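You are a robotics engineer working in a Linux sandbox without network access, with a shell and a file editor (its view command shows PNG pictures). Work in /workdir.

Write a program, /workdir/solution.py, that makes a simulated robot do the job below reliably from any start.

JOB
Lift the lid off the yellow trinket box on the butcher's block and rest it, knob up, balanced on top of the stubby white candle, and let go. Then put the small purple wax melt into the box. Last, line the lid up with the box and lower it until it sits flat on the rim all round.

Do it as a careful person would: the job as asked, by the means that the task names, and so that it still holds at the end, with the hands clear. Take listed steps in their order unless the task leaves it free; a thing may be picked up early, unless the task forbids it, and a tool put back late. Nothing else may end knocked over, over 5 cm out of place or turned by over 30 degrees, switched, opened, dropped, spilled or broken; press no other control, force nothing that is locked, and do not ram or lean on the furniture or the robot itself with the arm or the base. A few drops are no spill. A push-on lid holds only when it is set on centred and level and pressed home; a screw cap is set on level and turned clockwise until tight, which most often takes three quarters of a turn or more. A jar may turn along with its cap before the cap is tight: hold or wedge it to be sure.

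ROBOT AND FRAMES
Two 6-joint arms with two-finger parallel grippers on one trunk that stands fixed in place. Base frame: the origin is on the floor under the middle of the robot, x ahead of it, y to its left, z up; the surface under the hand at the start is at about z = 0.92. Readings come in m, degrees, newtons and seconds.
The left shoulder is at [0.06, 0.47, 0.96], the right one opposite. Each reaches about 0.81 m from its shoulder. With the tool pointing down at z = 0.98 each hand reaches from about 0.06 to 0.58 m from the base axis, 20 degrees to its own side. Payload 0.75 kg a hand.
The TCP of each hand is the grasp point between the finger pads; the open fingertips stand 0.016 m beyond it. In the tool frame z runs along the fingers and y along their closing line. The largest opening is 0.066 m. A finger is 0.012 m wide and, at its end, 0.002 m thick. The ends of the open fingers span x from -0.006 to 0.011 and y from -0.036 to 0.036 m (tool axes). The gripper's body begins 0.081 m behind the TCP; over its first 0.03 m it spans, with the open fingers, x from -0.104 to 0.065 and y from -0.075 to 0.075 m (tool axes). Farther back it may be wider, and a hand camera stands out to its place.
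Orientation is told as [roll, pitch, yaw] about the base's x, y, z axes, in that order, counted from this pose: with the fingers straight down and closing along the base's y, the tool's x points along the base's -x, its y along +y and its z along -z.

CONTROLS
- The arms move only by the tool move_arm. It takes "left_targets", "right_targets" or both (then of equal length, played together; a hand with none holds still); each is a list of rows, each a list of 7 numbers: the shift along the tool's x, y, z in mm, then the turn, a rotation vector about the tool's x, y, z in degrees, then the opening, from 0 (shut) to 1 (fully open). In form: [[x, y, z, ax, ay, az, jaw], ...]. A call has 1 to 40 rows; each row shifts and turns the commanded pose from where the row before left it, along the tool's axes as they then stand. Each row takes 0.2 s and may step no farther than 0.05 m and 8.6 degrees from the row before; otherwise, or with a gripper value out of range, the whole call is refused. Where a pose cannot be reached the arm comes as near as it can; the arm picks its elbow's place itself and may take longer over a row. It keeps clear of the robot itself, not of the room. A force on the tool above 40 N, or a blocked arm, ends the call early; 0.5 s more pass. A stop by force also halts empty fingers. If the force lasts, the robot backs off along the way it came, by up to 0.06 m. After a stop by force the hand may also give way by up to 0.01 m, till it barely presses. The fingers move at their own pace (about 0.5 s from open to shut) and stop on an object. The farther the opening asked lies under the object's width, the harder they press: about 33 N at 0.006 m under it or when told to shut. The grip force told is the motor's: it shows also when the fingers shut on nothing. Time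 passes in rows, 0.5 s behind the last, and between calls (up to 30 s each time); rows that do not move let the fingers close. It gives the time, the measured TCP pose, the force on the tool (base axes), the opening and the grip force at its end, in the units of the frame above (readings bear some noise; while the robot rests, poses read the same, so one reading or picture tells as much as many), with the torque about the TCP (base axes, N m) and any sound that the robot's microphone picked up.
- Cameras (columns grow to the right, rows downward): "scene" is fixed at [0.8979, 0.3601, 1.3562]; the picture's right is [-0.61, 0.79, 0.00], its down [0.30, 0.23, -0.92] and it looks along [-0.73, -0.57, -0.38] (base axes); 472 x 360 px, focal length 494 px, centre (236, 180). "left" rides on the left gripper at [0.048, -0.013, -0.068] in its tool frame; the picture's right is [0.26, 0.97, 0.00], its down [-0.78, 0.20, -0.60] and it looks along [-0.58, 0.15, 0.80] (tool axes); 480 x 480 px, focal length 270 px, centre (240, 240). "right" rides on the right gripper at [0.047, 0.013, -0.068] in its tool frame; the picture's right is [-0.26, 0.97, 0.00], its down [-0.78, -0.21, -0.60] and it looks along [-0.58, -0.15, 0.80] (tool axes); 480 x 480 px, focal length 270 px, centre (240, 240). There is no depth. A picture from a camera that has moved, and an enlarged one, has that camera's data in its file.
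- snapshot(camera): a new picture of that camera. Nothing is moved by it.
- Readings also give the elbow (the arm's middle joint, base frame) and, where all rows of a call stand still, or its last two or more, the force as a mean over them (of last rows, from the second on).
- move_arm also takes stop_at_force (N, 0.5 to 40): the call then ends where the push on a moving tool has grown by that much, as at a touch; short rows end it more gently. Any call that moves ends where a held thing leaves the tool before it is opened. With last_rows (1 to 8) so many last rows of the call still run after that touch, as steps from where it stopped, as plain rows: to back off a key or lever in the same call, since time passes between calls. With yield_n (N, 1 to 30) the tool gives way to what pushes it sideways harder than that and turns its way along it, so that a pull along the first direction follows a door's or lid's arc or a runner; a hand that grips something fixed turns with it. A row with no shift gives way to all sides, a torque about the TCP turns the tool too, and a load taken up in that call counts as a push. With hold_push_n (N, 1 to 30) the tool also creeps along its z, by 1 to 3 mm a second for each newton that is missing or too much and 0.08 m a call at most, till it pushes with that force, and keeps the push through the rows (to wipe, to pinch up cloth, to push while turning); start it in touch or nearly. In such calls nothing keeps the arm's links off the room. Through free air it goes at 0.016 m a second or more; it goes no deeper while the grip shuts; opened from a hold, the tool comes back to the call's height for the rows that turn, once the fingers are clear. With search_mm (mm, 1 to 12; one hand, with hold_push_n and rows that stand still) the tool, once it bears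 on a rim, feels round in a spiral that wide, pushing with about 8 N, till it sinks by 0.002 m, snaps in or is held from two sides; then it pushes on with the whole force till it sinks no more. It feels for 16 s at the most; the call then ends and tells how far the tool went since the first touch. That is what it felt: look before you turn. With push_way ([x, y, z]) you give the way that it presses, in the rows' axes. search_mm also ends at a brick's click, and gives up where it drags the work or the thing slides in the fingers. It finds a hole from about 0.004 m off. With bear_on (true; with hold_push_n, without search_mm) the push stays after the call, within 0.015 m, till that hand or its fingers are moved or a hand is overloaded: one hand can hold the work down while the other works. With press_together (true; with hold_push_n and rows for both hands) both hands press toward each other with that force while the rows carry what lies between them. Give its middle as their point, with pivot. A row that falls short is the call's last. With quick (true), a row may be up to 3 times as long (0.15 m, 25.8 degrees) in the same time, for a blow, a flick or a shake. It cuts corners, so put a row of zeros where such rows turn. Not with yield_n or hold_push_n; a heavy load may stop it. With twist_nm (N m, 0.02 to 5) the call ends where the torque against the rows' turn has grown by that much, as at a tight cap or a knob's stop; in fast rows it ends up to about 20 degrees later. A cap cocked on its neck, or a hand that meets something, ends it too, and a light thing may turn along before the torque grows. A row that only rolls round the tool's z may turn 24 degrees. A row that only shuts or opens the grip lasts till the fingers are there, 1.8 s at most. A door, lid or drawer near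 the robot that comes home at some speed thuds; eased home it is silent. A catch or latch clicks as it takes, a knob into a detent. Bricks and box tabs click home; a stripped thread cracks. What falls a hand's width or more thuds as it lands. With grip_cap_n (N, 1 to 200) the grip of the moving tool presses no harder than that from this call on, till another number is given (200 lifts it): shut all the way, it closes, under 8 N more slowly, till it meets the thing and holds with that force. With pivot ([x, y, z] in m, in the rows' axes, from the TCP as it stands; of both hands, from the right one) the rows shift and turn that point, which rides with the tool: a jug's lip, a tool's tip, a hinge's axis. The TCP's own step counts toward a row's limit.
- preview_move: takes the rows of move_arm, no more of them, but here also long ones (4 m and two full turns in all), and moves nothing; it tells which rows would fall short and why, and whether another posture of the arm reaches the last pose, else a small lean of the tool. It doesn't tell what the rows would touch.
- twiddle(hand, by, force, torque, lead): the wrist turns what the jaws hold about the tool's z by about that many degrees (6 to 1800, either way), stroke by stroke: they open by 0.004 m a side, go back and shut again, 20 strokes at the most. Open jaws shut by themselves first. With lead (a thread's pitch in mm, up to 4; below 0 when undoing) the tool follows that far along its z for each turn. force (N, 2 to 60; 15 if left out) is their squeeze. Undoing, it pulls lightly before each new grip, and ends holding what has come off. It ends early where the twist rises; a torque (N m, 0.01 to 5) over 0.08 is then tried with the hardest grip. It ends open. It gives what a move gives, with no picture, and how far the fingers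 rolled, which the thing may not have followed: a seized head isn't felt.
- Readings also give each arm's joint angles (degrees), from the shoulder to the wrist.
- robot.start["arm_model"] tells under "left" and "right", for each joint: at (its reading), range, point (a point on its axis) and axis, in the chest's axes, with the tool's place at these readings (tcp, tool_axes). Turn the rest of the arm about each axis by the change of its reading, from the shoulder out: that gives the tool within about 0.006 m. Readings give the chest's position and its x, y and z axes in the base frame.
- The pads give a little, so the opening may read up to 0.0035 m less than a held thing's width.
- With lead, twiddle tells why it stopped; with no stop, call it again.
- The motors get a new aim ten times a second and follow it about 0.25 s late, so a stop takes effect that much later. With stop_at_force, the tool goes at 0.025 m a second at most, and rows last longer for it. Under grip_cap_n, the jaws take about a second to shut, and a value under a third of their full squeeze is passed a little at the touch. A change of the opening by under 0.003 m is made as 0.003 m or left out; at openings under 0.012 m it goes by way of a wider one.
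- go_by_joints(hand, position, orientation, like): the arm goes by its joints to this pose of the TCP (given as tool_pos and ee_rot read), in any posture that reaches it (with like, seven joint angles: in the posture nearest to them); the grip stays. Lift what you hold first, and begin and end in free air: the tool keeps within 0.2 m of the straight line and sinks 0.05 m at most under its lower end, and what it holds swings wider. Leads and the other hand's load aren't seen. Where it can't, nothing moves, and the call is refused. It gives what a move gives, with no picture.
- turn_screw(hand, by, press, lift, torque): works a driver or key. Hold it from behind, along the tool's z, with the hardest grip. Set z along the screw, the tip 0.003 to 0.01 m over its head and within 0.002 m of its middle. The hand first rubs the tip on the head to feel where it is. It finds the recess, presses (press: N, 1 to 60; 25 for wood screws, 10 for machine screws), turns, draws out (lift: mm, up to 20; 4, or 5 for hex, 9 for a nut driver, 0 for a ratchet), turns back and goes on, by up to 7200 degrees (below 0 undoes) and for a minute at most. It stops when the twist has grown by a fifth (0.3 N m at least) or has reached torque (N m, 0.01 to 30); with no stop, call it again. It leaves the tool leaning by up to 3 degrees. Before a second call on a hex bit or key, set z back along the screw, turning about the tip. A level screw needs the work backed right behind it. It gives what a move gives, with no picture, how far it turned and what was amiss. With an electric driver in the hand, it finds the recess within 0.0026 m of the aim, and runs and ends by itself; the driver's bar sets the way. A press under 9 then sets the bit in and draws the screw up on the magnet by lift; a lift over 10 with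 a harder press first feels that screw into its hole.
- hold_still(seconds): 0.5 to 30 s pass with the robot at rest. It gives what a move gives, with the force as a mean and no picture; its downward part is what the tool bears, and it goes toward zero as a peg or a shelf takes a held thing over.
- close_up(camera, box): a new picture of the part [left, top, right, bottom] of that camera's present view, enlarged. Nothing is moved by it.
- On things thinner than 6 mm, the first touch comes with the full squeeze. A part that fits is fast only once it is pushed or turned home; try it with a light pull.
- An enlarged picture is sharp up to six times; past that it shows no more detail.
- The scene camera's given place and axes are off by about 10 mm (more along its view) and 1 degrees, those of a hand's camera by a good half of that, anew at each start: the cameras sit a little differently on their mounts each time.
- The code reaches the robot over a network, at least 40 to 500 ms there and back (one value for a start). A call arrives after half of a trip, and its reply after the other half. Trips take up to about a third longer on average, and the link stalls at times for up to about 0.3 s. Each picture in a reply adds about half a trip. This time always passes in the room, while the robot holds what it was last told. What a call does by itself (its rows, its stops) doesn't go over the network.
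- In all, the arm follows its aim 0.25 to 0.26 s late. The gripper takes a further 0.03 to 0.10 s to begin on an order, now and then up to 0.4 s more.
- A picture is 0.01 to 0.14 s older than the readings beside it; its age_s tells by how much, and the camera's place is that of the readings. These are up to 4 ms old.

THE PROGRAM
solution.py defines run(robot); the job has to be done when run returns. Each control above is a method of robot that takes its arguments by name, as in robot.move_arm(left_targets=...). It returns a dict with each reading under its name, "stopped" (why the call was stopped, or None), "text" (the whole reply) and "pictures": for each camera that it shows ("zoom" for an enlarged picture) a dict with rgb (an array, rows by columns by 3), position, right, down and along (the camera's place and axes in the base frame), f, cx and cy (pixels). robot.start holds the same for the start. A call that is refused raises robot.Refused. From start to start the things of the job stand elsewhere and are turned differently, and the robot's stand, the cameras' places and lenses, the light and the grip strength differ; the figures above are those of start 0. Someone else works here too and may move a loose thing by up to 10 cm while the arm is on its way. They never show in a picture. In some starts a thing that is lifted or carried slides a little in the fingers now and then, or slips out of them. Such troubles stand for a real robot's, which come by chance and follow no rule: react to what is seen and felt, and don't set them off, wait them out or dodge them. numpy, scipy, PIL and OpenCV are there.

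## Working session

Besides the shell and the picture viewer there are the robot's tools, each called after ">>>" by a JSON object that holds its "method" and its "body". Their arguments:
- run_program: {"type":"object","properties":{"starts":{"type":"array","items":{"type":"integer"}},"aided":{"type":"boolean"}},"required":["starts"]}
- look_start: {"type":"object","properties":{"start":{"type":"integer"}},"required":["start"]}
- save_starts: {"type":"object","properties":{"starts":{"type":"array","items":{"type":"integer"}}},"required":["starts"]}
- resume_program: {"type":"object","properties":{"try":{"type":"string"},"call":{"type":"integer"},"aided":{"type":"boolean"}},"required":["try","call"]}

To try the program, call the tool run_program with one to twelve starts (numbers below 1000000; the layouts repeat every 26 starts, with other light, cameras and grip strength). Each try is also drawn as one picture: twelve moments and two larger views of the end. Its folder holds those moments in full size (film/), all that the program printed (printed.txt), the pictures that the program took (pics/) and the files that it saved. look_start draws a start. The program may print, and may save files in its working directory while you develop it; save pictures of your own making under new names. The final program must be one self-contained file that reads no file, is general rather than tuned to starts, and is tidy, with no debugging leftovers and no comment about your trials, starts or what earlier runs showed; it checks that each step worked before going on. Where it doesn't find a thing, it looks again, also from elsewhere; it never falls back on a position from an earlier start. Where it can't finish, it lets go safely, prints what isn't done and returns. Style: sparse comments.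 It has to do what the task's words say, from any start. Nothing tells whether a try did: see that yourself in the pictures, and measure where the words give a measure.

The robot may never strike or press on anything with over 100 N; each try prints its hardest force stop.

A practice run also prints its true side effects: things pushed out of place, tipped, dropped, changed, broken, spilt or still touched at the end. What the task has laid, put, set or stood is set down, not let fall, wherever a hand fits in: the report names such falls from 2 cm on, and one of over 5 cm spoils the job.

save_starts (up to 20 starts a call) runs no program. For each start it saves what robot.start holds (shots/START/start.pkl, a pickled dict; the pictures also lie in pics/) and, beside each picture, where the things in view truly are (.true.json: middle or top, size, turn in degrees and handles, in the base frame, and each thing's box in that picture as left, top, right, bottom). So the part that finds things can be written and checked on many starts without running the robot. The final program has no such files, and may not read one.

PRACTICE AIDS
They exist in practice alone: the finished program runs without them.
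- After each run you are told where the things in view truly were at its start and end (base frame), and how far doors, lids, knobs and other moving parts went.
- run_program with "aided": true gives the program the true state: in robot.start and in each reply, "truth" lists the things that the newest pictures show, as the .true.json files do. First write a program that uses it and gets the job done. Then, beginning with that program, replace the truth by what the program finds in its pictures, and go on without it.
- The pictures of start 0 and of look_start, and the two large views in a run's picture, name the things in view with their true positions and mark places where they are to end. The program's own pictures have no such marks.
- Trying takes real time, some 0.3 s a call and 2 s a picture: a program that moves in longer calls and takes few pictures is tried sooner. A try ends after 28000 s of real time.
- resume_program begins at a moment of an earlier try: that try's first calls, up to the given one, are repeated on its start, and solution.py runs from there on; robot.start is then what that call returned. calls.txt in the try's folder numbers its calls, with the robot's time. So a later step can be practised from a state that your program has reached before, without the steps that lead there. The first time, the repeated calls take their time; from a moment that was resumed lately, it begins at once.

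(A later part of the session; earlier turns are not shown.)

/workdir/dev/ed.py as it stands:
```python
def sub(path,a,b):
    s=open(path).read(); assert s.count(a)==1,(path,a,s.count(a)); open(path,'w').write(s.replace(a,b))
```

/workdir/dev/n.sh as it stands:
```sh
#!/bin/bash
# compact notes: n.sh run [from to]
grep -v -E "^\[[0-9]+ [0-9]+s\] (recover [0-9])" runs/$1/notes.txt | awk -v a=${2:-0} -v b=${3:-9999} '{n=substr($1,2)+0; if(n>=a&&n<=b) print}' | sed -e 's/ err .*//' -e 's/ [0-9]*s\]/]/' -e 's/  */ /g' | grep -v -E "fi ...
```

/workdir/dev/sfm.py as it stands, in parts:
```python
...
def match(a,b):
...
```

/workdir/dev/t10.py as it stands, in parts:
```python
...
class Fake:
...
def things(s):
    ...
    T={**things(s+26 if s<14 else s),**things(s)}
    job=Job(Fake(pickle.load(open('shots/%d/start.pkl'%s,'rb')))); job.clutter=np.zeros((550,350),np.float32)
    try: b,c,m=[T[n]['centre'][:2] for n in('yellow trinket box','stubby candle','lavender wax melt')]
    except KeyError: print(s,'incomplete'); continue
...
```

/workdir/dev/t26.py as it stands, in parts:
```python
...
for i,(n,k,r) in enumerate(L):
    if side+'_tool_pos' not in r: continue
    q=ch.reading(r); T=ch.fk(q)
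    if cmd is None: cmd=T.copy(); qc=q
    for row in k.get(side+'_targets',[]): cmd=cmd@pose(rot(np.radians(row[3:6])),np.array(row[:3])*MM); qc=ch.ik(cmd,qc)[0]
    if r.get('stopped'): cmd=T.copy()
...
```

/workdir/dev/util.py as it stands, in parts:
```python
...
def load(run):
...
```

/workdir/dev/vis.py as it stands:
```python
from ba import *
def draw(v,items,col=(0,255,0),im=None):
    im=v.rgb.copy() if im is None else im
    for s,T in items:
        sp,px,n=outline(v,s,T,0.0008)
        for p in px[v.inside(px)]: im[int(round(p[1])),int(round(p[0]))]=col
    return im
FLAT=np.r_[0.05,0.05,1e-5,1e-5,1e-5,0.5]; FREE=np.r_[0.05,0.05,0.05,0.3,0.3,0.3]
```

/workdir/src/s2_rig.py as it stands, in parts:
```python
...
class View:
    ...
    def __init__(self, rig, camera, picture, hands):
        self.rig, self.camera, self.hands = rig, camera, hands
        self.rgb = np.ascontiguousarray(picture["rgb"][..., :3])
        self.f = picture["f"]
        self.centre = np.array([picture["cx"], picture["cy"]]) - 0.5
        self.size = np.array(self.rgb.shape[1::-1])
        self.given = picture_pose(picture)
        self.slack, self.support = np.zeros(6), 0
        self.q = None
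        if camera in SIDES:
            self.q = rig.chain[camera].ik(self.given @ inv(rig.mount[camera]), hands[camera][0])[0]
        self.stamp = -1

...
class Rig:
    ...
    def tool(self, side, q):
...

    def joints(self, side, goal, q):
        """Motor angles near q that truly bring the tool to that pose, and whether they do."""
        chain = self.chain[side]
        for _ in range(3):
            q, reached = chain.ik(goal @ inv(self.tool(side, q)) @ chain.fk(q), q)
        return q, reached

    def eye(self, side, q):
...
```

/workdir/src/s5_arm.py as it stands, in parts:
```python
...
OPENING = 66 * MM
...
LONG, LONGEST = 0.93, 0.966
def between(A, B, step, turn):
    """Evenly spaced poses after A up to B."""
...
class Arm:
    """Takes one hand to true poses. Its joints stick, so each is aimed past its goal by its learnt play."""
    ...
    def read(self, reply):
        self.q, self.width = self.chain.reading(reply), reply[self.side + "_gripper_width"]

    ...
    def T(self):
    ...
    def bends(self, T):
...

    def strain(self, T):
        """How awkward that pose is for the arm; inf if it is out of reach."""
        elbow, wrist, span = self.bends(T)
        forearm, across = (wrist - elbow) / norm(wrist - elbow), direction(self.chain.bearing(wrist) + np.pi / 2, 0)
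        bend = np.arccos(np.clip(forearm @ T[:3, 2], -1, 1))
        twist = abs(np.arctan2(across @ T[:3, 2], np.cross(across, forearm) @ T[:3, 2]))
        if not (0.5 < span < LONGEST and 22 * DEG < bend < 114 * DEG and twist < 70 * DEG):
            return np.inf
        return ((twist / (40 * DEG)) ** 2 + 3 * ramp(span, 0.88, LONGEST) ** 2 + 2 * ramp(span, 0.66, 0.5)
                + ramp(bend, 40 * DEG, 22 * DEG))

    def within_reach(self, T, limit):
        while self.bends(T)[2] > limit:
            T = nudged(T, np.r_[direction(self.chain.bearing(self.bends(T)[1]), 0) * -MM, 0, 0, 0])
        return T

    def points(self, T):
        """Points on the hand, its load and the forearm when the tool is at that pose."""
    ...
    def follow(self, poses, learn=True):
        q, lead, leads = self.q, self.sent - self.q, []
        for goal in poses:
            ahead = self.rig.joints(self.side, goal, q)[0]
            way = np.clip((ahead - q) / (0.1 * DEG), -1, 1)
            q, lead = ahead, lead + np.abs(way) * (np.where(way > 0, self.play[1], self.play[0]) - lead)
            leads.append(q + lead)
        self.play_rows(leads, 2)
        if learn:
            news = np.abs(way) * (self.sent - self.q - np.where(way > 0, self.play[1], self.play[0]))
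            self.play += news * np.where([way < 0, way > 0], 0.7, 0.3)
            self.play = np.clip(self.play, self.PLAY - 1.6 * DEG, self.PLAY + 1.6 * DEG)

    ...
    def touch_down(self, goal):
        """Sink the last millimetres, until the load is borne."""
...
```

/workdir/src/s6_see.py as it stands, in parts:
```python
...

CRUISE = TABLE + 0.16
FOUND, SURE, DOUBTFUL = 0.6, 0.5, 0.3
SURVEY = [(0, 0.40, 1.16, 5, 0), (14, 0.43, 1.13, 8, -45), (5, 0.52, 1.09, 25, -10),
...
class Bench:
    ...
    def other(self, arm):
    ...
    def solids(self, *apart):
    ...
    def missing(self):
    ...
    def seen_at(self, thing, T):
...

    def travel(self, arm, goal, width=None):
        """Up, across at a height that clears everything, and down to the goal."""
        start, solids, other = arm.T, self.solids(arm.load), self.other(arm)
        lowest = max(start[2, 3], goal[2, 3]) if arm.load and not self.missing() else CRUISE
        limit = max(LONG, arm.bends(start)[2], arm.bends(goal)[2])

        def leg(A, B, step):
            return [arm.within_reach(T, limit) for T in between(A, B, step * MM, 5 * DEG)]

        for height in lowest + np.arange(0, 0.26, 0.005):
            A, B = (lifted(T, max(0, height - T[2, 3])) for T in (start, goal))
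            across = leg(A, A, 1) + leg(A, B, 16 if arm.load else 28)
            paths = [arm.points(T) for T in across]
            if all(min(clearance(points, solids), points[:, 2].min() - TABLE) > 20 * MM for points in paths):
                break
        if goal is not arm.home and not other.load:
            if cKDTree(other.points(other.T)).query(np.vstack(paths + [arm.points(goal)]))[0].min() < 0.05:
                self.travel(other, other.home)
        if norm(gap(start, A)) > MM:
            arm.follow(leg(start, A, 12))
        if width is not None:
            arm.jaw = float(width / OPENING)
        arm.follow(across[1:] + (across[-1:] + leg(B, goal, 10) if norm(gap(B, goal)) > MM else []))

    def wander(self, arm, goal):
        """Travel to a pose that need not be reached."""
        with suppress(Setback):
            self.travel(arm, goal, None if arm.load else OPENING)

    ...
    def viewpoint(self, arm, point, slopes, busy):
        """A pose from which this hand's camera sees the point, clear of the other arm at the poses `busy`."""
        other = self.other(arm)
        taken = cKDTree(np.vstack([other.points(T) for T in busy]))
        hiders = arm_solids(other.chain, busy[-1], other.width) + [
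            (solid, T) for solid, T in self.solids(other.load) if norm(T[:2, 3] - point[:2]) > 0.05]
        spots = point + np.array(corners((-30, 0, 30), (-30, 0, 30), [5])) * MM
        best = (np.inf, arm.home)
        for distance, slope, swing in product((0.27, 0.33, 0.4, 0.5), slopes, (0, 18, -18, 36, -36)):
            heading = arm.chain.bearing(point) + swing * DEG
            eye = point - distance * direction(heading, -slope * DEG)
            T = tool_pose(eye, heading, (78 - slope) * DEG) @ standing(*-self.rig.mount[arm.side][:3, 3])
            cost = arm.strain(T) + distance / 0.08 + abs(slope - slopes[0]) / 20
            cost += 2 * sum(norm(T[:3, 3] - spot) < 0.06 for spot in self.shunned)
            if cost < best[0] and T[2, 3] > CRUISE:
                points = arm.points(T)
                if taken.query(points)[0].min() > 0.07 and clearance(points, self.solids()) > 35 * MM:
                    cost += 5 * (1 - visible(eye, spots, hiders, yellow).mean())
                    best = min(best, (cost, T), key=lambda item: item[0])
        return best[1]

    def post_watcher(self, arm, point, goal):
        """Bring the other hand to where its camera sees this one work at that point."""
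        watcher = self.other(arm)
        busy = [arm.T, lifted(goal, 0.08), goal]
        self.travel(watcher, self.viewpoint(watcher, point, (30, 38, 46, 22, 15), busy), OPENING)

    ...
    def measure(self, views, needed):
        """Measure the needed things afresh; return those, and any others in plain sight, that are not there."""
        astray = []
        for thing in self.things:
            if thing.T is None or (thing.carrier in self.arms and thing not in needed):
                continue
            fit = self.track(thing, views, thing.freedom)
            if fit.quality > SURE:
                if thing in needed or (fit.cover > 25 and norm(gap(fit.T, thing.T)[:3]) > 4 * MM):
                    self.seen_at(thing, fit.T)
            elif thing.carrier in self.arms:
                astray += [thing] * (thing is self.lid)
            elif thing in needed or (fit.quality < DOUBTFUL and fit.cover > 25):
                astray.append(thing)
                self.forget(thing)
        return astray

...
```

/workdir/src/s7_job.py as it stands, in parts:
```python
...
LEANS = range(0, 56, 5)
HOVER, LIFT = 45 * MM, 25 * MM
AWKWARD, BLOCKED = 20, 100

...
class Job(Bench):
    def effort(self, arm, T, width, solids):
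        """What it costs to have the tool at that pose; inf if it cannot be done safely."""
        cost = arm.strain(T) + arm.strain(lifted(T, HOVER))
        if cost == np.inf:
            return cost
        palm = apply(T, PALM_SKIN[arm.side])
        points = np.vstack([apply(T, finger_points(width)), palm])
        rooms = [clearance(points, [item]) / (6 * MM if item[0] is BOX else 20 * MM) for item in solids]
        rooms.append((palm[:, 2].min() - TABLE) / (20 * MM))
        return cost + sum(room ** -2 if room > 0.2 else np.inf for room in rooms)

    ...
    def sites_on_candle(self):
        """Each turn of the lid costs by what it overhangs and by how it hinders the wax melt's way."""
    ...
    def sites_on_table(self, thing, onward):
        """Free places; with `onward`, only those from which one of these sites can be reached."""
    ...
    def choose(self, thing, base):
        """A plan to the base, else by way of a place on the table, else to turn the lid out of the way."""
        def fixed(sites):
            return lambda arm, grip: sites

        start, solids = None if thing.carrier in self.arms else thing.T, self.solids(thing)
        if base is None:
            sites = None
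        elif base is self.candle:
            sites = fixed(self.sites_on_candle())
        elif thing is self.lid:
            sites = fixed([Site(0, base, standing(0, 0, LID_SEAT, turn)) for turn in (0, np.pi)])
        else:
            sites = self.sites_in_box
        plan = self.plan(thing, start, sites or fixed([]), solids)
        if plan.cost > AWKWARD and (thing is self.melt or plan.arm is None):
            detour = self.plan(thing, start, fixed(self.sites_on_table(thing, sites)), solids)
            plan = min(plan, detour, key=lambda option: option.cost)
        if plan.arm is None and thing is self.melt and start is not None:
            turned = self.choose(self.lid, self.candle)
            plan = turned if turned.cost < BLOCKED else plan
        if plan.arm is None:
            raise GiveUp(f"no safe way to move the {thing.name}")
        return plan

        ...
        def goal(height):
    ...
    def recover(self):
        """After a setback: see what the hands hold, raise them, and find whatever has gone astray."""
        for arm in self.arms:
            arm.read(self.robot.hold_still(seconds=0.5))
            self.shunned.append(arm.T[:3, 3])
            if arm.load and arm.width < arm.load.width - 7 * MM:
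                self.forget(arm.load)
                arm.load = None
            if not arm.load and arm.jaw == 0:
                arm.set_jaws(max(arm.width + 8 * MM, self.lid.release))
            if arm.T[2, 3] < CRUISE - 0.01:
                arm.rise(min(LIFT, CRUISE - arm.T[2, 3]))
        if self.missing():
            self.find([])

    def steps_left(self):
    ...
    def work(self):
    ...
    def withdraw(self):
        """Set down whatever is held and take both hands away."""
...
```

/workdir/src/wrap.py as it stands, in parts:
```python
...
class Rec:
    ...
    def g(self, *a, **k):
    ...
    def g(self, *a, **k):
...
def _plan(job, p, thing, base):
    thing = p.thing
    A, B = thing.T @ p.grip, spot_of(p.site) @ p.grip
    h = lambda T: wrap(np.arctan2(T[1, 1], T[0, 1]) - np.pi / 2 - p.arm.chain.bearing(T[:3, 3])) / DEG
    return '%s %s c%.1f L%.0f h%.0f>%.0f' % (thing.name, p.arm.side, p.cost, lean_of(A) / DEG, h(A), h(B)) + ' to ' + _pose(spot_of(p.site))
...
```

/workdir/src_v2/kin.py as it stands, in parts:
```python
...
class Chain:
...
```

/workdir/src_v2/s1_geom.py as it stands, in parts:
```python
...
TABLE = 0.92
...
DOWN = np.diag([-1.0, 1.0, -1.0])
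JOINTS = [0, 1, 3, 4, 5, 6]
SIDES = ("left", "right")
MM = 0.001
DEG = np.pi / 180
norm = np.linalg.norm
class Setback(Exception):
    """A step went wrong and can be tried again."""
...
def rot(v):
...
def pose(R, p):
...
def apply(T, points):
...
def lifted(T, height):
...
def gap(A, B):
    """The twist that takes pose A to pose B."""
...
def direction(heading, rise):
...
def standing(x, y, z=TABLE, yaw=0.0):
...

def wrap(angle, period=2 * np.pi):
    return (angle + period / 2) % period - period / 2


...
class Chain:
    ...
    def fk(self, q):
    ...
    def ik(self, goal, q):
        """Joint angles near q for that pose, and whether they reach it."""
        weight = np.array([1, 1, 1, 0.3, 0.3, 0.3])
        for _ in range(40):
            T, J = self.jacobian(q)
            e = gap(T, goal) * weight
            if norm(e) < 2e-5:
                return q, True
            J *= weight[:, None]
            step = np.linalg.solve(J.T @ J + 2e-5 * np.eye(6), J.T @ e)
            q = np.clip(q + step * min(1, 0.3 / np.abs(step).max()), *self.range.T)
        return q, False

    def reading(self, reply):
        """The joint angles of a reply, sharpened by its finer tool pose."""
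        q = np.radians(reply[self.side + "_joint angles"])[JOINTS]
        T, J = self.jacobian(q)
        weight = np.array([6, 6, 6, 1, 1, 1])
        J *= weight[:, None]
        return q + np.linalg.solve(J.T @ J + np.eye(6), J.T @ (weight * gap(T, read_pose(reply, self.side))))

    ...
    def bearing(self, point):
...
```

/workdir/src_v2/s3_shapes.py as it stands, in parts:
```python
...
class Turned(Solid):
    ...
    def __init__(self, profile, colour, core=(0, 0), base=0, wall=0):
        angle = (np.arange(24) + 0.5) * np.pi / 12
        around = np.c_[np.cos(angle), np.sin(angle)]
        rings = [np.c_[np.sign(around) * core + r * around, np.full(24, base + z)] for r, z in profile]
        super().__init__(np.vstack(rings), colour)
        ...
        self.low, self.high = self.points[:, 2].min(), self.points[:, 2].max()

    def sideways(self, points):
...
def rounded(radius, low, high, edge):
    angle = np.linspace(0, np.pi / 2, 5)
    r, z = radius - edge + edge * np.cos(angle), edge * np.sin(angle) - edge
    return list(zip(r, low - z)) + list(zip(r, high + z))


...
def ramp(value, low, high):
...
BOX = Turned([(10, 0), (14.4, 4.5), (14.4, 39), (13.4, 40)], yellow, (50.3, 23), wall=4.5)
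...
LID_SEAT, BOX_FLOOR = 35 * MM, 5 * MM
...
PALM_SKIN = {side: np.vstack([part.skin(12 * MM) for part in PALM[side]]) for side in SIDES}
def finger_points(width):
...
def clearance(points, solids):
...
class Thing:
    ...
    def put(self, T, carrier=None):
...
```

View /workdir/runs/015_start53/film.png

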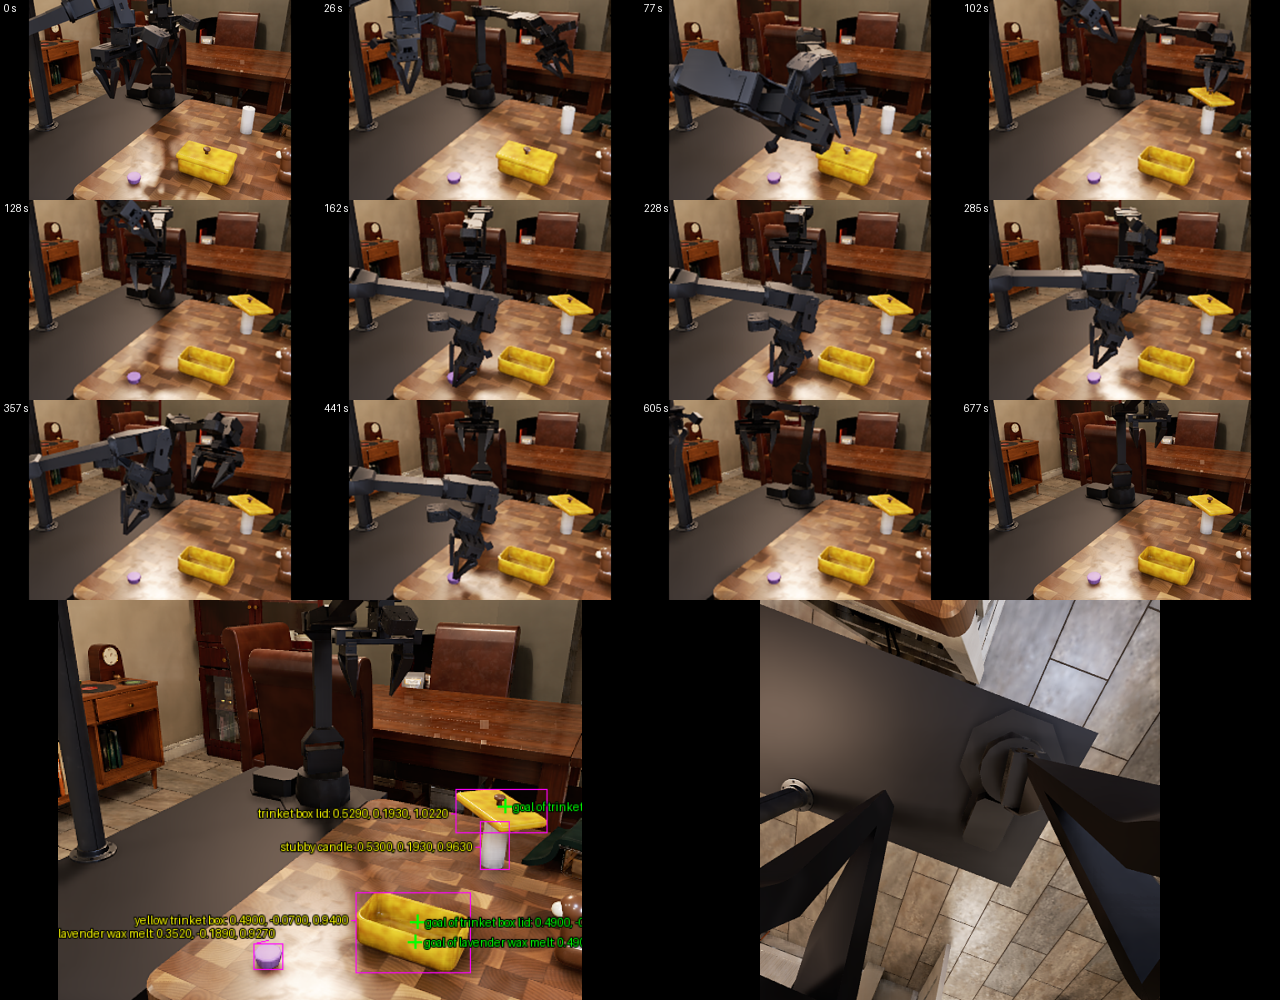

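```bash
cd /workdir && python - <<'E'
import sys; sys.path.insert(0,'dev')
from ed import sub
p='src/s5_arm.py'
s=open(p).read(); a=s.index("    def strain"); b=s.index("    def within_reach")
s=s[:a]+'''    def strain(self, T):
        """How awkward that pose is for the arm; inf if it is out of reach."""
        elbow, wrist, span = self.bends(T)
        forearm, across = (wrist - elbow) / norm(wrist - elbow), direction(self.chain.bearing(wrist) + np.pi / 2, 0)
        hinge = np.cross(forearm, T[:3, 2])
        twist, bend, roll = angle(across, hinge), angle(forearm, T[:3, 2]), angle(hinge, T[:3, 1])
        if not (0.5 < span < LONGEST and twist < 70 and 22 < bend < 114 and roll < 90):
            return np.inf
        return (3 * ramp(span, 0.88, LONGEST) ** 2 + 2 * ramp(span, 0.66, 0.5)
                + (twist / 40) ** 2 + ramp(bend, 40, 22) + ramp(roll, 60, 90))

'''+s[b:]; open(p,'w').write(s)
sub('src/s1_geom.py','''def wrap(angle, period=2 * np.pi):
    return (angle + period / 2) % period - period / 2
''','''def angle(a, b):
    return np.arccos(np.clip(a @ b / (norm(a) * norm(b) + 1e-12), -1, 1)) / DEG


def wrap(value, period):
    return (value + period / 2) % period - period / 2
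''')
sub('src/wrap.py',"p.arm.chain.bearing(T[:3, 3])) / DEG","p.arm.chain.bearing(T[:3, 3]), 2 * np.pi) / DEG")
p='src/s3_shapes.py'
sub(p,"""        angle = (np.arange(24) + 0.5) * np.pi / 12
        around = np.c_[np.cos(angle), np.sin(angle)]
""","""        turn = (np.arange(24) + 0.5) * np.pi / 12
        around = np.c_[np.cos(turn), np.sin(turn)]
""")
sub(p,"""    angle = np.linspace(0, np.pi / 2, 5)
    r, z = radius - edge + edge * np.cos(angle), edge * np.sin(angle) - edge
""","""    arc = np.linspace(0, np.pi / 2, 5)
    r, z = radius - edge + edge * np.cos(arc), edge * np.sin(arc) - edge
""")
p='src/s1_geom.py'
sub(p,'''        """Joint angles near q for that pose, and whether they reach it."""''','''        """Joint angles near q that come closest to that pose."""''')
sub(p,"""                return q, True
""","""                break
""")
sub(p,"        return q, False\n","        return q\n")
p='src/s2_rig.py'
sub(p,"hands[camera][0])[0]\n","hands[camera][0])\n")
sub(p,'''to that pose, and whether they do."""''','''to that pose."""''')
sub(p,"q, reached = chain.ik(","q = chain.ik(")
sub(p,"        return q, reached\n","        return q\n")
p='src/s5_arm.py'
sub(p,"""            ahead = self.rig.joints(self.side, goal, q)[0]
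""","""            ahead = self.rig.joints(self.side, goal, q)
            short = gap(goal, self.rig.tool(self.side, ahead))
            if norm(short[:3]) > 12 * MM or norm(short[3:]) > 15 * DEG:
                raise Setback(f"the way is out of the {self.side} arm's reach")
""")
p='src/s6_see.py'
sub(p,"""            cost = arm.strain(T) + distance / 0.08 + abs(slope - slopes[0]) / 20
            cost += 2 * sum(norm(T[:3, 3] - spot) < 0.06 for spot in self.shunned)
""","""            cost = arm.strain(T) + self.misgivings(T) + distance / 0.08 + abs(slope - slopes[0]) / 20
""")
sub(p,"""    def travel(self""",'''    def misgivings(self, T):
        """A cost for tool poses near those at which something has gone wrong."""
        return 2 * sum(norm(off[:3]) < 0.06 and norm(off[3:]) < 20 * DEG for off in (gap(T, U) for U in self.shunned))

    def travel(self''')
p='src/s7_job.py'
sub(p,"self.shunned.append(arm.T[:3, 3])","self.shunned.append(arm.T)")
sub(p,"        return cost + sum(room ** -2","        return cost + self.misgivings(T) + sum(room ** -2")
sub('dev/t26.py',"ch.ik(cmd,qc)[0]","ch.ik(cmd,qc)")
E
grep -n "wrap(" src/s*.py dev/t10.py | cut -c1-150; python - <<'E'
import sys; sys.path.insert(0,'/workdir/dev')
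from t10 import *
job=Job(Fake(pickle.load(open('shots/14/start.pkl','rb')))); print(np.degrees(job.arms[0].chain.range).T)
E
dev/n.sh 015_start57 | grep -v "fit " | cut -c1-150; python dev/t26.py runs/015_start53 right 355 380 | cut -c1-130
```

```text
src/s1_geom.py:97:def wrap(value, period):
src/s6_see.py:41:                and abs(wrap(yaw_of(T), np.pi)) < 2.5 * DEG)
src/s7_job.py:77:                if abs(wrap(heading - toward, 360)) < 75]
dev/t10.py:16:    return '%s c%.1f L%.0f h%.0f>%.0f yaw%.0f room %.0f/%.0f box%.0f t%.0f z%.0f%s'%(p.arm.side[0],p.cost,np.arccos(-A[2,2])/DEG,h(A),h(
[[-175. -104.    2. -175. -105. -175.]
 [ 175.   70.  178.  175.  126.  175.]]
[31] search 1.6s closed box q 0.98 cov 707 (543.2 129.4 920.0) yaw -0.0 tilt 0.0
[31] search 0.8s candle q 1.00 cov 403 (580.9 223.6 920.0) yaw 0.0 tilt 0.0
[31] search 0.6s wax melt q 0.82 cov 132 (355.5 -47.9 919.8) yaw 0.0 tilt 0.0
[31] choose 13.3s lid left c35.2 L35 h20>-20 to (580.9 223.6 1005.0) yaw -30.0 tilt 0.0
[40] lower 0.0s off (0.5 0.5 0.2)(0.0 -0.1 0.3)
[43] set_jaws 0.0s left to 0: 16.4 at (540.0 129.8 996.1)
[44] pick 1.2s width 16.4
[54] lower 0.0s off (0.2 -0.6 0.4)(0.0 -0.1 -0.2)
[58] lower 0.0s off (-0.2 -0.2 -0.3)(-0.0 0.3 0.1)
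[59] touch_down 0.0s off (-0.4 0.2 0.6)(0.0 -0.1 -0.0)
[61] set_jaws 0.0s left to 36: 36.4 at (578.4 225.7 1046.8)
[65] place 2.8s RESULT lid on candle (-0.3 0.7 85.2) yaw -30.0 tilt 0.1
[65] choose 10.5s wax melt right c16.5 L15 h5>-1 to (320.0 0.0 920.0) yaw 0.0 tilt 0.0
[75] lower 0.0s off (0.4 -0.5 -0.8)(-0.1 0.0 -0.3)
[78] set_jaws 0.0s right to 0: 32.9 at (355.5 -48.1 939.5)
[79] pick 1.1s width 32.9
[91] lower 0.0s off (0.9 -0.9 -1.6)(-0.3 -0.1 -0.0)
[94] lower 0.0s off (0.9 -0.5 0.3)(-0.3 -0.1 -0.0)
[95] touch_down 0.0s off (-0.5 -0.6 0.2)(0.2 -0.1 -0.0)
[97] set_jaws 0.0s right to 41: 40.9 at (321.1 -0.8 939.0)
[101] place 3.1s RESULT lid on candle (-0.3 0.7 85.2) yaw -30.0 tilt 0.1
[101] choose 0.6s wax melt left c10.6 L10 h1>-45 to (548.4 131.3 930.7) yaw -21.6 tilt 20.0
[111] lower 0.0s off (0.1 -0.1 0.4)(-0.1 0.0 0.0)
[114] set_jaws 0.0s left to 0: 32.5 at (320.4 -1.4 940.6)
[115] pick 1.0s width 32.5
[126] lower 0.0s off (-0.3 1.0 0.5)(0.0 0.1 -0.1)
[131] lower 0.0s off (0.4 0.2 -0.7)(0.2 -0.0 -0.3)
[132] touch_down 0.0s off (0.3 -0.4 -0.9)(0.1 -0.4 0.2)
[134] set_jaws 0.0s left to 41: 40.6 at (541.4 127.8 949.6)
[138] place 3.7s RESULT lid on candle (-0.3 0.7 85.2) yaw -30.0 tilt 0.1; wax melt on box (4.7 1.3 5.1) yaw -21.3 tilt 0.0
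[138] choose 0.2s lid left c3.8 L35 h-20>20 to (542.7 129.2 955.0) yaw -0.1 tilt 0.0
[148] lower 0.0s off (0.5 0.7 1.0)(0.0 -0.3 -0.1)
[151] set_jaws 0.0s left to 0: 16.4 at (578.2 226.5 1045.9)
[152] pick 1.4s width 16.4
[160] lower 0.0s off (0.4 0.9 0.8)(0.2 0.0 0.4)
[164] lower 0.0s off (-0.4 -0.6 -0.8)(-0.0 -0.2 -0.1)
[165] touch_down 0.0s off (-0.7 -1.5 0.3)(-0.1 0.1 -0.2)
[167] set_jaws 0.0s left to 36: 36.4 at (538.9 128.6 997.7)
[171] place 4.6s RESULT lid on box (-0.9 -1.1 35.2) yaw 0.1 tilt 0.3; wax melt on box (4.7 1.3 5.1) yaw -21.3 tilt 0.0
355 40 [ 108.1 -401.2 1246.1] [  65.5  -43.    85.5   -5.4  125.6 -156.2] lead [-24.2   53.49 -15.2    8.03  -9.64 -18.78] span 0.
356 12 [ 165.3 -356.5 1236.4] [  46.4  -29.6   81.4    0.6  123.8 -171.2] lead [ -5.46  60.11 -31.23   2.07   0.15  -3.79] span 0.
357 40 [ 111.1 -399.7 1246.8] [  62.3  -42.3   85.1   -4.5  125.6 -158.4] lead [-21.26  62.42 -23.26   7.25  -5.86 -16.56] span 0.
358 7 [ 137.7 -379.2 1241.9] [  50.1  -36.3   83.8   -0.5  124.5 -168. ] lead [ -9.15  66.69 -32.79   3.38  -0.34  -6.97] span 0.8
359 40 [ 101.9 -407.  1241.8] [  74.4  -45.1   87.3   -8.3  125.6 -149.1] lead [-33.1   55.55 -16.76  11.17  -9.12 -25.92] span 0.
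360 12 [ 161.6 -359.  1234.1] [  46.8  -31.2   83.     0.6  122.6 -170.6] lead [ -5.84  61.74 -32.64   2.52   1.94  -4.41] span 0.
361 40 [  99.2 -405.2 1240.4] [  81.2  -45.6   88.   -10.2  125.4 -143.3] lead [-40.11  65.45 -25.6   13.29  -4.69 -31.72] span 0.
362 7 [ 125.1 -390.1 1239.9] [  52.9  -40.2   86.1   -1.3  123.8 -165.6] lead [-11.94  70.56 -34.85   4.49   1.64  -9.38] span 0.7
363 40 [  98.5 -407.7 1239.1] [  82.4  -46.    88.4  -10.6  125.7 -141.8] lead [-41.07  53.83 -14.98  13.84  -8.83 -33.22] span 0.
364 13 [ 166.  -357.3 1235.8] [  45.5  -30.2   82.     1.1  122.9 -171.4] lead [ -4.55  60.7  -31.45   2.14   3.13  -3.61] span 0.
365 40 [ 101.2 -408.7 1242.8] [  76.6  -45.7   87.4   -9.2  125.5 -146.6] lead [-35.59  65.73 -25.37  12.53  -3.95 -28.39] span 0.
366 7 [ 130.3 -388.8 1239.1] [  49.8  -39.6   86.    -0.5  123.4 -168. ] lead [ -8.85  69.99 -34.99   3.78   2.63  -6.99] span 0.7
367 40 [  98.2 -413.2 1235. ] [  85.2  -47.7   90.   -11.9  125.5 -140.3] lead [-44.05  55.79 -16.78  15.3   -8.21 -34.68] span 0.
368 13 [ 166.7 -360.8 1236.9] [  44.9  -30.9   82.2    0.7  122.5 -172. ] lead [ -3.91  61.36 -31.54   2.63   3.48  -3.02] span 0.
370 40 [ 102.2 -413.2 1243.3] [  78.6  -46.5   87.5  -10.7  125.7 -144.1] lead [-32.99  43.4  -15.52  14.4  -13.04 142.59] span 0.
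371 3 [ 100.8 -416.2 1240.4] [  80.5  -47.3   88.4  -11.2  125.9 -140.4] lead [-35.03  44.93 -16.85  15.19 -13.59 143.79] span 0.7
372 40 [ 107.6 -412.1 1246. ] [  50.2  -46.    86.7    0.1  123.7 -174.4] lead [  3.53  24.27  -2.45  -5.36 -11.69 115.47] span 0.
373 16 [  93.8 -400.6 1239. ] [  96.   -46.1   88.9  -14.6  125.6 -123.5] lead [-50.53  43.69 -17.27  19.03 -16.02 129.17] span 0.
```

```bash
cd /workdir && python - <<'E'
import sys; sys.path.insert(0,'dev')
from ed import sub
sub('src/s5_arm.py',"if norm(short[:3]) > 12 * MM or norm(short[3:]) > 15 * DEG:","if norm(short[:3]) > 30 * MM or norm(short[3:]) > 25 * DEG:")
E
cat > dev/t27.py <<'E'
# kinematic dry run: all travel paths, IK shortfall, span, clearance to things and between arms
from t10 import *
from scipy.spatial.transform import Rotation as Ro
class Kin:
    class Refused(Exception): pass
    def __init__(s,st):
        s.start=st; s.ch={k:Chain(st,k) for k in SIDES}; s.q={k:s.ch[k].reading(st) for k in SIDES}; s.cmd={k:s.ch[k].fk(s.q[k]) for k in SIDES}
        s.w=dict.fromkeys(SIDES,.066); s.st=dict(short=0,rot=0,span=0,room=1,arms=1,rows=0,roll=0); s.job=None
    def reply(s):
        r={'stopped':None}
        for k in SIDES:
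            T=s.ch[k].fk(s.q[k]); a=np.zeros(7); a[JOINTS]=np.degrees(s.q[k])
            r[k+'_joint angles']=a; r[k+'_tool_pos']=T[:3,3]; r[k+'_ee_rot']=Ro.from_matrix(T[:3,:3]@DOWN).as_euler('xyz',degrees=True); r[k+'_gripper_width']=s.w[k]
        return r
    def hold_still(s,seconds): return s.reply()
    def move_arm(s,**kw):
        (k,rows),=kw.items(); k=k[:-8]; arm=s.job.arms[SIDES.index(k)]; o=s.job.other(arm); tree=cKDTree(o.points(o.T))
        for row in rows:
            assert norm(row[:3])<=50 and norm(row[3:6])<=8.6
            s.cmd[k]=s.cmd[k]@pose(rot(np.radians(row[3:6])),np.array(row[:3])*MM); s.q[k]=s.ch[k].ik(s.cmd[k],s.q[k]); T=s.ch[k].fk(s.q[k]); g=gap(T,s.cmd[k])
            s.w[k]=row[6]*.066 or s.want; st=s.st; st['rows']+=1
            st['short']=max(st['short'],norm(g[:3])*1e3); st['rot']=max(st['rot'],norm(g[3:])/DEG); st['span']=max(st['span'],s.ch[k].bends(T)[2]); st['roll']=max(st['roll'],abs(s.q[k][5])/DEG)
            P=np.vstack([apply(T,finger_points(s.w[k])),apply(T,PALM_SKIN[k])])
            if s.travelling:
                st['room']=min(st['room'],clearance(arm.points(T),[x for x in s.job.solids(arm.load)]))
            st['arms']=min(st['arms'],tree.query(arm.points(T))[0].min())
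        return s.reply()
class Dry(Job):
    def check(s,arm,needed):
        for t in needed:
            if t.carrier not in s.arms: s.seen_at(t,t.T)
    def glance(s,arm,t): s.robot.want=t.width
    def travel(s,*a):
        s.robot.travelling=True
        try: Job.travel(s,*a)
        finally: s.robot.travelling=False
Arm.PLAY=Arm.PLAY*0
rng=np.random.default_rng(int(sys.argv[1])+10*len(sys.argv))
for s in range(int(sys.argv[1]),26,2):
    T={**things(s+26 if s<14 else s),**things(s)}
    R=Kin(pickle.load(open('shots/%d/start.pkl'%s,'rb'))); job=Dry(R); R.job=job; job.clutter=np.zeros((550,350),np.float32)
    b,c,m=[np.array(T[n]['centre'][:2]) for n in('yellow trinket box','stubby candle','lavender wax melt')]
    if len(sys.argv)>2:
        while 1:
            a=rng.uniform(0,2*np.pi); q=m+rng.uniform(0.05,0.1)*np.array([np.cos(a),np.sin(a)])
            if q[0]>0.31 and min(BOX.sideways(np.r_[q-b,0])-0.0175,norm(q-c)-0.0365)>0.015: m=q; break
    for arm in job.arms: job.travel(arm,arm.home)
    job.box.put(standing(*b)); job.lid.put(lifted(job.box.T,LID_SEAT),job.box); job.candle.put(standing(*c)); job.melt.put(standing(*m))
    try: job.work()
    except GiveUp as e: print('GIVEUP',e)
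    job.withdraw()
    st=R.st; print(s,'left',len(job.steps_left()),'short %.0f rot %.0f span %.3f roll %.0f room %.0f arms %.0f rows %d'%(st['short'],st['rot'],st['span'],st['roll'],st['room']*1e3,st['arms']*1e3,st['rows']),flush=True)
E
(python dev/t27.py 0 > /tmp/a.txt 2>&1 & python dev/t27.py 1 > /tmp/b.txt 2>&1; wait); cat /tmp/a.txt /tmp/b.txt | cut -c1-150
```

```text
0 left 0 short 0 rot 0 span 0.970 roll 70 room 17 arms 64 rows 398
2 left 0 short 0 rot 0 span 0.945 roll 68 room 17 arms 72 rows 388
4 left 0 short 0 rot 0 span 0.930 roll 61 room 16 arms 66 rows 423
6 left 0 short 0 rot 0 span 0.930 roll 47 room 16 arms 64 rows 394
8 left 0 short 0 rot 0 span 0.959 roll 54 room 19 arms 40 rows 400
10 left 0 short 0 rot 0 span 0.957 roll 61 room 19 arms 61 rows 437
12 left 0 short 0 rot 0 span 0.978 roll 62 room 17 arms 58 rows 407
14 left 0 short 0 rot 0 span 0.930 roll 52 room 17 arms 69 rows 426
16 left 0 short 0 rot 0 span 0.930 roll 45 room 19 arms 57 rows 402
18 left 0 short 0 rot 0 span 0.947 roll 68 room 21 arms 45 rows 379
20 left 0 short 0 rot 0 span 0.942 roll 45 room 18 arms 70 rows 427
22 left 0 short 0 rot 0 span 0.945 roll 54 room 19 arms 45 rows 391
24 left 0 short 0 rot 0 span 0.962 roll 54 room 17 arms 56 rows 408
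1 left 0 short 0 rot 0 span 0.945 roll 57 room 19 arms 66 rows 418
3 left 0 short 0 rot 0 span 0.978 roll 66 room 17 arms 65 rows 382
5 left 0 short 0 rot 0 span 0.965 roll 50 room 21 arms 57 rows 394
7 left 0 short 0 rot 0 span 0.946 roll 74 room 13 arms 53 rows 443
9 left 0 short 0 rot 0 span 0.930 roll 64 room 14 arms 76 rows 438
11 left 0 short 0 rot 0 span 0.959 roll 53 room 19 arms 38 rows 423
13 left 0 short 0 rot 0 span 0.968 roll 68 room 14 arms 49 rows 386
15 left 0 short 0 rot 0 span 0.959 roll 54 room 19 arms 40 rows 402
17 left 0 short 0 rot 0 span 0.959 roll 68 room 19 arms 69 rows 397
19 left 0 short 0 rot 0 span 0.930 roll 45 room 19 arms 79 rows 392
21 left 0 short 0 rot 0 span 0.930 roll 55 room 14 arms 76 rows 393
23 left 0 short 0 rot 0 span 0.951 roll 54 room 19 arms 43 rows 414
25 left 0 short 0 rot 0 span 0.949 roll 75 room 8 arms 74 rows 405
```

```bash
cd /workdir && python - <<'E'
import sys; sys.path.insert(0,'dev')
from ed import sub
p='dev/t27.py'
sub(p,"            st['arms']=min(st['arms'],tree.query(arm.points(T))[0].min())\n","""            d,j=tree.query(arm.points(T)); i=d.argmin()
            if d[i]<st['arms']: st['arms']=d[i]; st['where']=(k,s.phase,'forearm' if i>=len(d)-8 else 'hand','forearm' if j[i]>=tree.n-8 else 'hand',[f.name for f in traceback.extract_stack()[2:-3]])
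""")
sub(p,"from t10 import *","from t10 import *\nimport traceback")
sub(p,"        s.robot.travelling=True\n","""        s.robot.travelling=True; s.robot.phase='home' if a[1] is a[0].home else 'go'
        if a[1] is a[0].home and not s.leaving and s.box.T is not None: print('  sent home',a[0].side,[f.name for f in traceback.extract_stack()[2:-1]])
""")
sub(p,"st['rows']),flush","st['rows']),st['where'] if st['arms']<.056 else '',flush")
E
(python dev/t27.py 0 > /tmp/a.txt 2>&1 & python dev/t27.py 1 > /tmp/b.txt 2>&1; wait); cat /tmp/a.txt /tmp/b.txt | grep -E "\(|sent" | sed 's/short.*arms/arms/' | cut -c1-170
```

```text
8 left 0 arms 40 rows 400 ('right', 'go', 'hand', 'hand', ['place', 'post_watcher', 'travel', 'travel'])
18 left 0 arms 45 rows 379 ('left', 'go', 'hand', 'hand', ['pick', 'travel', 'travel'])
  sent home right ['pick', 'travel', 'travel']
22 left 0 arms 45 rows 391 ('right', 'go', 'hand', 'hand', ['place', 'post_watcher', 'travel', 'travel'])
  sent home right ['place', 'travel', 'travel']
  sent home left ['pick', 'post_watcher', 'travel', 'travel']
7 left 0 arms 53 rows 443 ('right', 'go', 'hand', 'hand', ['place', 'post_watcher', 'travel', 'travel'])
  sent home right ['pick', 'travel', 'travel']
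  sent home left ['pick', 'travel', 'travel']
11 left 0 arms 38 rows 423 ('right', 'go', 'hand', 'hand', ['place', 'post_watcher', 'travel', 'travel'])
13 left 0 arms 49 rows 386 ('left', 'home', 'hand', 'hand', ['travel'])
15 left 0 arms 40 rows 402 ('right', 'go', 'hand', 'hand', ['place', 'post_watcher', 'travel', 'travel'])
23 left 0 arms 43 rows 414 ('right', 'go', 'hand', 'hand', ['place', 'post_watcher', 'travel', 'travel'])
```

```bash
cd /workdir && python - <<'E'
import sys; sys.path.insert(0,'dev')
from ed import sub
p='src/s6_see.py'
s=open(p).read(); a=s.index("    def travel(self"); b=s.index("    def wander")
s=s[:a]+'''    def route(self, arm, goal):
        """The poses that lead up, and those that lead across, clear of the things, and down to the goal."""
        start, solids = arm.T, self.solids(arm.load)
        lowest = max(start[2, 3], goal[2, 3]) if arm.load and not self.missing() else CRUISE
        limit = max(LONG, arm.bends(start)[2], arm.bends(goal)[2])

        def leg(A, B, step):
            return [arm.within_reach(T, limit) for T in between(A, B, step * MM, 5 * DEG)]

        for height in lowest + np.arange(0, 0.26, 0.005):
            A, B = (lifted(T, max(0, height - T[2, 3])) for T in (start, goal))
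            across = leg(A, B, 16 if arm.load else 28)
            paths = (arm.points(T) for T in leg(A, A, 1) + across)
            if all(min(clearance(points, solids), points[:, 2].min() - TABLE) > 20 * MM for points in paths):
                break
        up = leg(start, A, 12) if norm(gap(start, A)) > MM else []
        return up, across + (across[-1:] + leg(B, goal, 10) if norm(gap(B, goal)) > MM else [])

    def travel(self, arm, goal, width=None):
        other = self.other(arm)
        up, onward = self.route(arm, goal)
        swept = np.vstack([arm.points(T) for T in onward])
        if goal is not arm.home and cKDTree(other.points(other.T)).query(swept)[0].min() < 0.055:
            yielding = arm if other.load else other
            self.travel(yielding, yielding.home)
            up, onward = self.route(arm, goal)
        if up:
            arm.follow(up)
        if width is not None:
            arm.jaw = float(width / OPENING)
        arm.follow(onward)

'''+s[b:]; open(p,'w').write(s)
sub(p,"        busy = [arm.T, lifted(goal, 0.08), goal]\n","        busy = [arm.T] + self.route(arm, lifted(goal, HOVER))[1][::2] + [goal]\n")
sub(p,"CRUISE = TABLE + 0.16\n","CRUISE, HOVER, LIFT = TABLE + 0.16, 45 * MM, 25 * MM\n")
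sub('src/s7_job.py',"HOVER, LIFT = 45 * MM, 25 * MM\n","")
sub(p,"taken.query(points)[0].min() > 0.07","taken.query(points)[0].min() > 0.075")
E
(python dev/t27.py 0 > /tmp/a.txt 2>&1 & python dev/t27.py 1 > /tmp/b.txt 2>&1; wait); cat /tmp/a.txt /tmp/b.txt | grep -E "\(|sent|Set|GIVE|Err" | sed 's/short.*arms/arms/' | cut -c1-170;  echo; (python dev/t27.py 0 m > /tmp/a.txt 2>&1 & python dev/t27.py 1 m > /tmp/b.txt 2>&1; wait); cat /tmp/a.txt /tmp/b.txt | cut -c1-170
```

```text
  sent home right ['place', 'post_watcher', 'travel', 'travel']
  sent home left ['pick', 'post_watcher', 'travel', 'travel']
  sent home right ['place', 'post_watcher', 'travel', 'travel']
  sent home right ['place', 'post_watcher', 'travel', 'travel']
13 left 0 arms 49 rows 389 ('left', 'home', 'hand', 'hand', ['travel'])
  sent home right ['place', 'post_watcher', 'travel', 'travel']

0 left 0 short 0 rot 0 span 0.970 roll 70 room 5 arms 77 rows 404 
2 left 0 short 0 rot 0 span 0.937 roll 74 room 16 arms 75 rows 386 
4 left 0 short 0 rot 0 span 0.930 roll 49 room 16 arms 80 rows 422 
6 left 0 short 0 rot 0 span 0.930 roll 45 room 16 arms 81 rows 399 
8 left 0 short 0 rot 0 span 0.959 roll 54 room 19 arms 80 rows 394 
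10 left 0 short 0 rot 0 span 0.957 roll 55 room 19 arms 64 rows 422 
12 left 0 short 0 rot 0 span 0.978 roll 55 room 16 arms 85 rows 390 
14 left 0 short 0 rot 0 span 0.930 roll 43 room 17 arms 69 rows 410 
16 left 0 short 0 rot 0 span 0.930 roll 68 room 16 arms 70 rows 402 
  sent home left ['pick', 'post_watcher', 'travel', 'travel']
18 left 0 short 0 rot 0 span 0.947 roll 68 room 21 arms 69 rows 396 
20 left 0 short 0 rot 0 span 0.930 roll 58 room 14 arms 72 rows 404 
22 left 0 short 0 rot 0 span 0.945 roll 54 room 19 arms 68 rows 397 
24 left 0 short 0 rot 0 span 0.962 roll 54 room 17 arms 56 rows 403 
1 left 0 short 0 rot 0 span 0.945 roll 57 room 19 arms 66 rows 418 
  sent home left ['place', 'post_watcher', 'travel', 'travel']
3 left 0 short 0 rot 0 span 0.978 roll 66 room 6 arms 63 rows 404 
5 left 0 short 0 rot 0 span 0.930 roll 55 room 21 arms 59 rows 506 
  sent home right ['place', 'post_watcher', 'travel', 'travel']
7 left 0 short 0 rot 0 span 0.959 roll 70 room 19 arms 80 rows 434 
9 left 0 short 0 rot 0 span 0.930 roll 53 room 16 arms 82 rows 418 
  sent home right ['place', 'post_watcher', 'travel', 'travel']
11 left 0 short 0 rot 0 span 0.947 roll 53 room 18 arms 77 rows 425 
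13 left 0 short 0 rot 0 span 0.968 roll 55 room 19 arms 49 rows 393 ('left', 'home', 'hand', 'hand', ['travel'])
15 left 0 short 0 rot 0 span 0.959 roll 54 room 19 arms 78 rows 404 
17 left 0 short 0 rot 0 span 0.959 roll 70 room 19 arms 68 rows 404 
19 left 0 short 0 rot 0 span 0.930 roll 45 room 19 arms 84 rows 387 
21 left 0 short 0 rot 0 span 0.930 roll 58 room 17 arms 78 rows 388 
  sent home right ['place', 'post_watcher', 'travel', 'travel']
23 left 0 short 0 rot 0 span 0.951 roll 54 room 19 arms 56 rows 435 
25 left 0 short 0 rot 0 span 0.966 roll 88 room 7 arms 73 rows 434 
```

```bash
cd /workdir && python - <<'E'
import sys; sys.path.insert(0,'dev')
from ed import sub
p='src/s7_job.py'
sub(p,"""        if plan.cost > AWKWARD and (thing is self.melt or plan.arm is None):
            detour = self.plan(thing, start, fixed(self.sites_on_table(thing, sites)), solids)
            plan = min(plan, detour, key=lambda option: option.cost)
        if plan.arm is None and thing is self.melt and start is not None:
            turned = self.choose(self.lid, self.candle)
            plan = turned if turned.cost < BLOCKED else plan
        if plan.arm is None:
""","""        if plan.cost > AWKWARD and (thing is self.melt or plan.arm is None):
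            options = [plan, self.plan(thing, start, fixed(self.sites_on_table(thing, sites)), solids)]
            if thing is self.melt and start is not None:
                turn = self.plan(self.lid, self.lid.T, fixed(self.sites_on_candle()), self.solids(self.lid))
                options += [turn] * (turn.cost < BLOCKED)
            plan = min(options, key=lambda option: option.cost)
        if plan.arm is None:
""")
E
sed -i 's/options += \[turn\] \* (turn.cost < BLOCKED)/options += [turn] if turn.cost < BLOCKED else []/' src/s7_job.py; sed -i 's/astray += \[thing\] \* (thing is self.lid)/astray += [thing] if thing is self.lid else []/' src/s6_see.py
cat > dev/slides.py <<'E'
import glob,re,sys,numpy as np
for run in sorted(glob.glob('runs/%s_*'%sys.argv[1])):
    o=[]
    for l in open(run+'/notes.txt'):
        m=re.match(r'\[(\d+).*fit (\w+( melt)?)\*\s+q (\S+) cov\s+(\S+).* d \((.*?)\) \((.*?)\)',l)
        if m:
            d=np.linalg.norm(np.array(m[6].split(),float)); r=np.linalg.norm(np.array(m[7].split(),float))
            if d>2.2 or r>2 or float(m[4])<0.6: o.append('[%s] %s q%s c%s %.1f/%.1f'%(m[1],m[2][0],m[4][1:],m[5],d,r))
        m=re.match(r'\[(\d+).*touch_down.* off \((.*?)\)',l)
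        if m and np.abs(np.array(m[2].split(),float)).max()>2: o.append('[%s] td(%s)'%(m[1],m[2]))
    if o: print(run[5:],' | '.join(o[:8]))
E
python dev/slides.py '01[45]'; ./mk.sh src/wrap.py
```

```text
014_start40 [95] l q.80 c21 2.6/0.7 | [341] l q.77 c18 2.2/4.2 | [408] l q.88 c43 3.5/7.1
014_start42 [116] l q.90 c56 2.6/2.4
014_start46 [91] w q.43 c17 1.3/0.0
014_start47 [84] w q.56 c47 3.4/0.0
014_start49 [52] l q.54 c56 2.0/0.1 | [62] l q.54 c62 0.4/0.1 | [100] w q.51 c24 0.3/0.0
014_start50 [49] l q.91 c61 2.7/2.8
015_start48 [120] l q.85 c33 2.4/2.4
015_start56 [50] l q.96 c67 3.2/4.7
015_start59 [91] w q.58 c20 1.4/0.0
015_start61 [51] l q.73 c55 2.4/1.9
```

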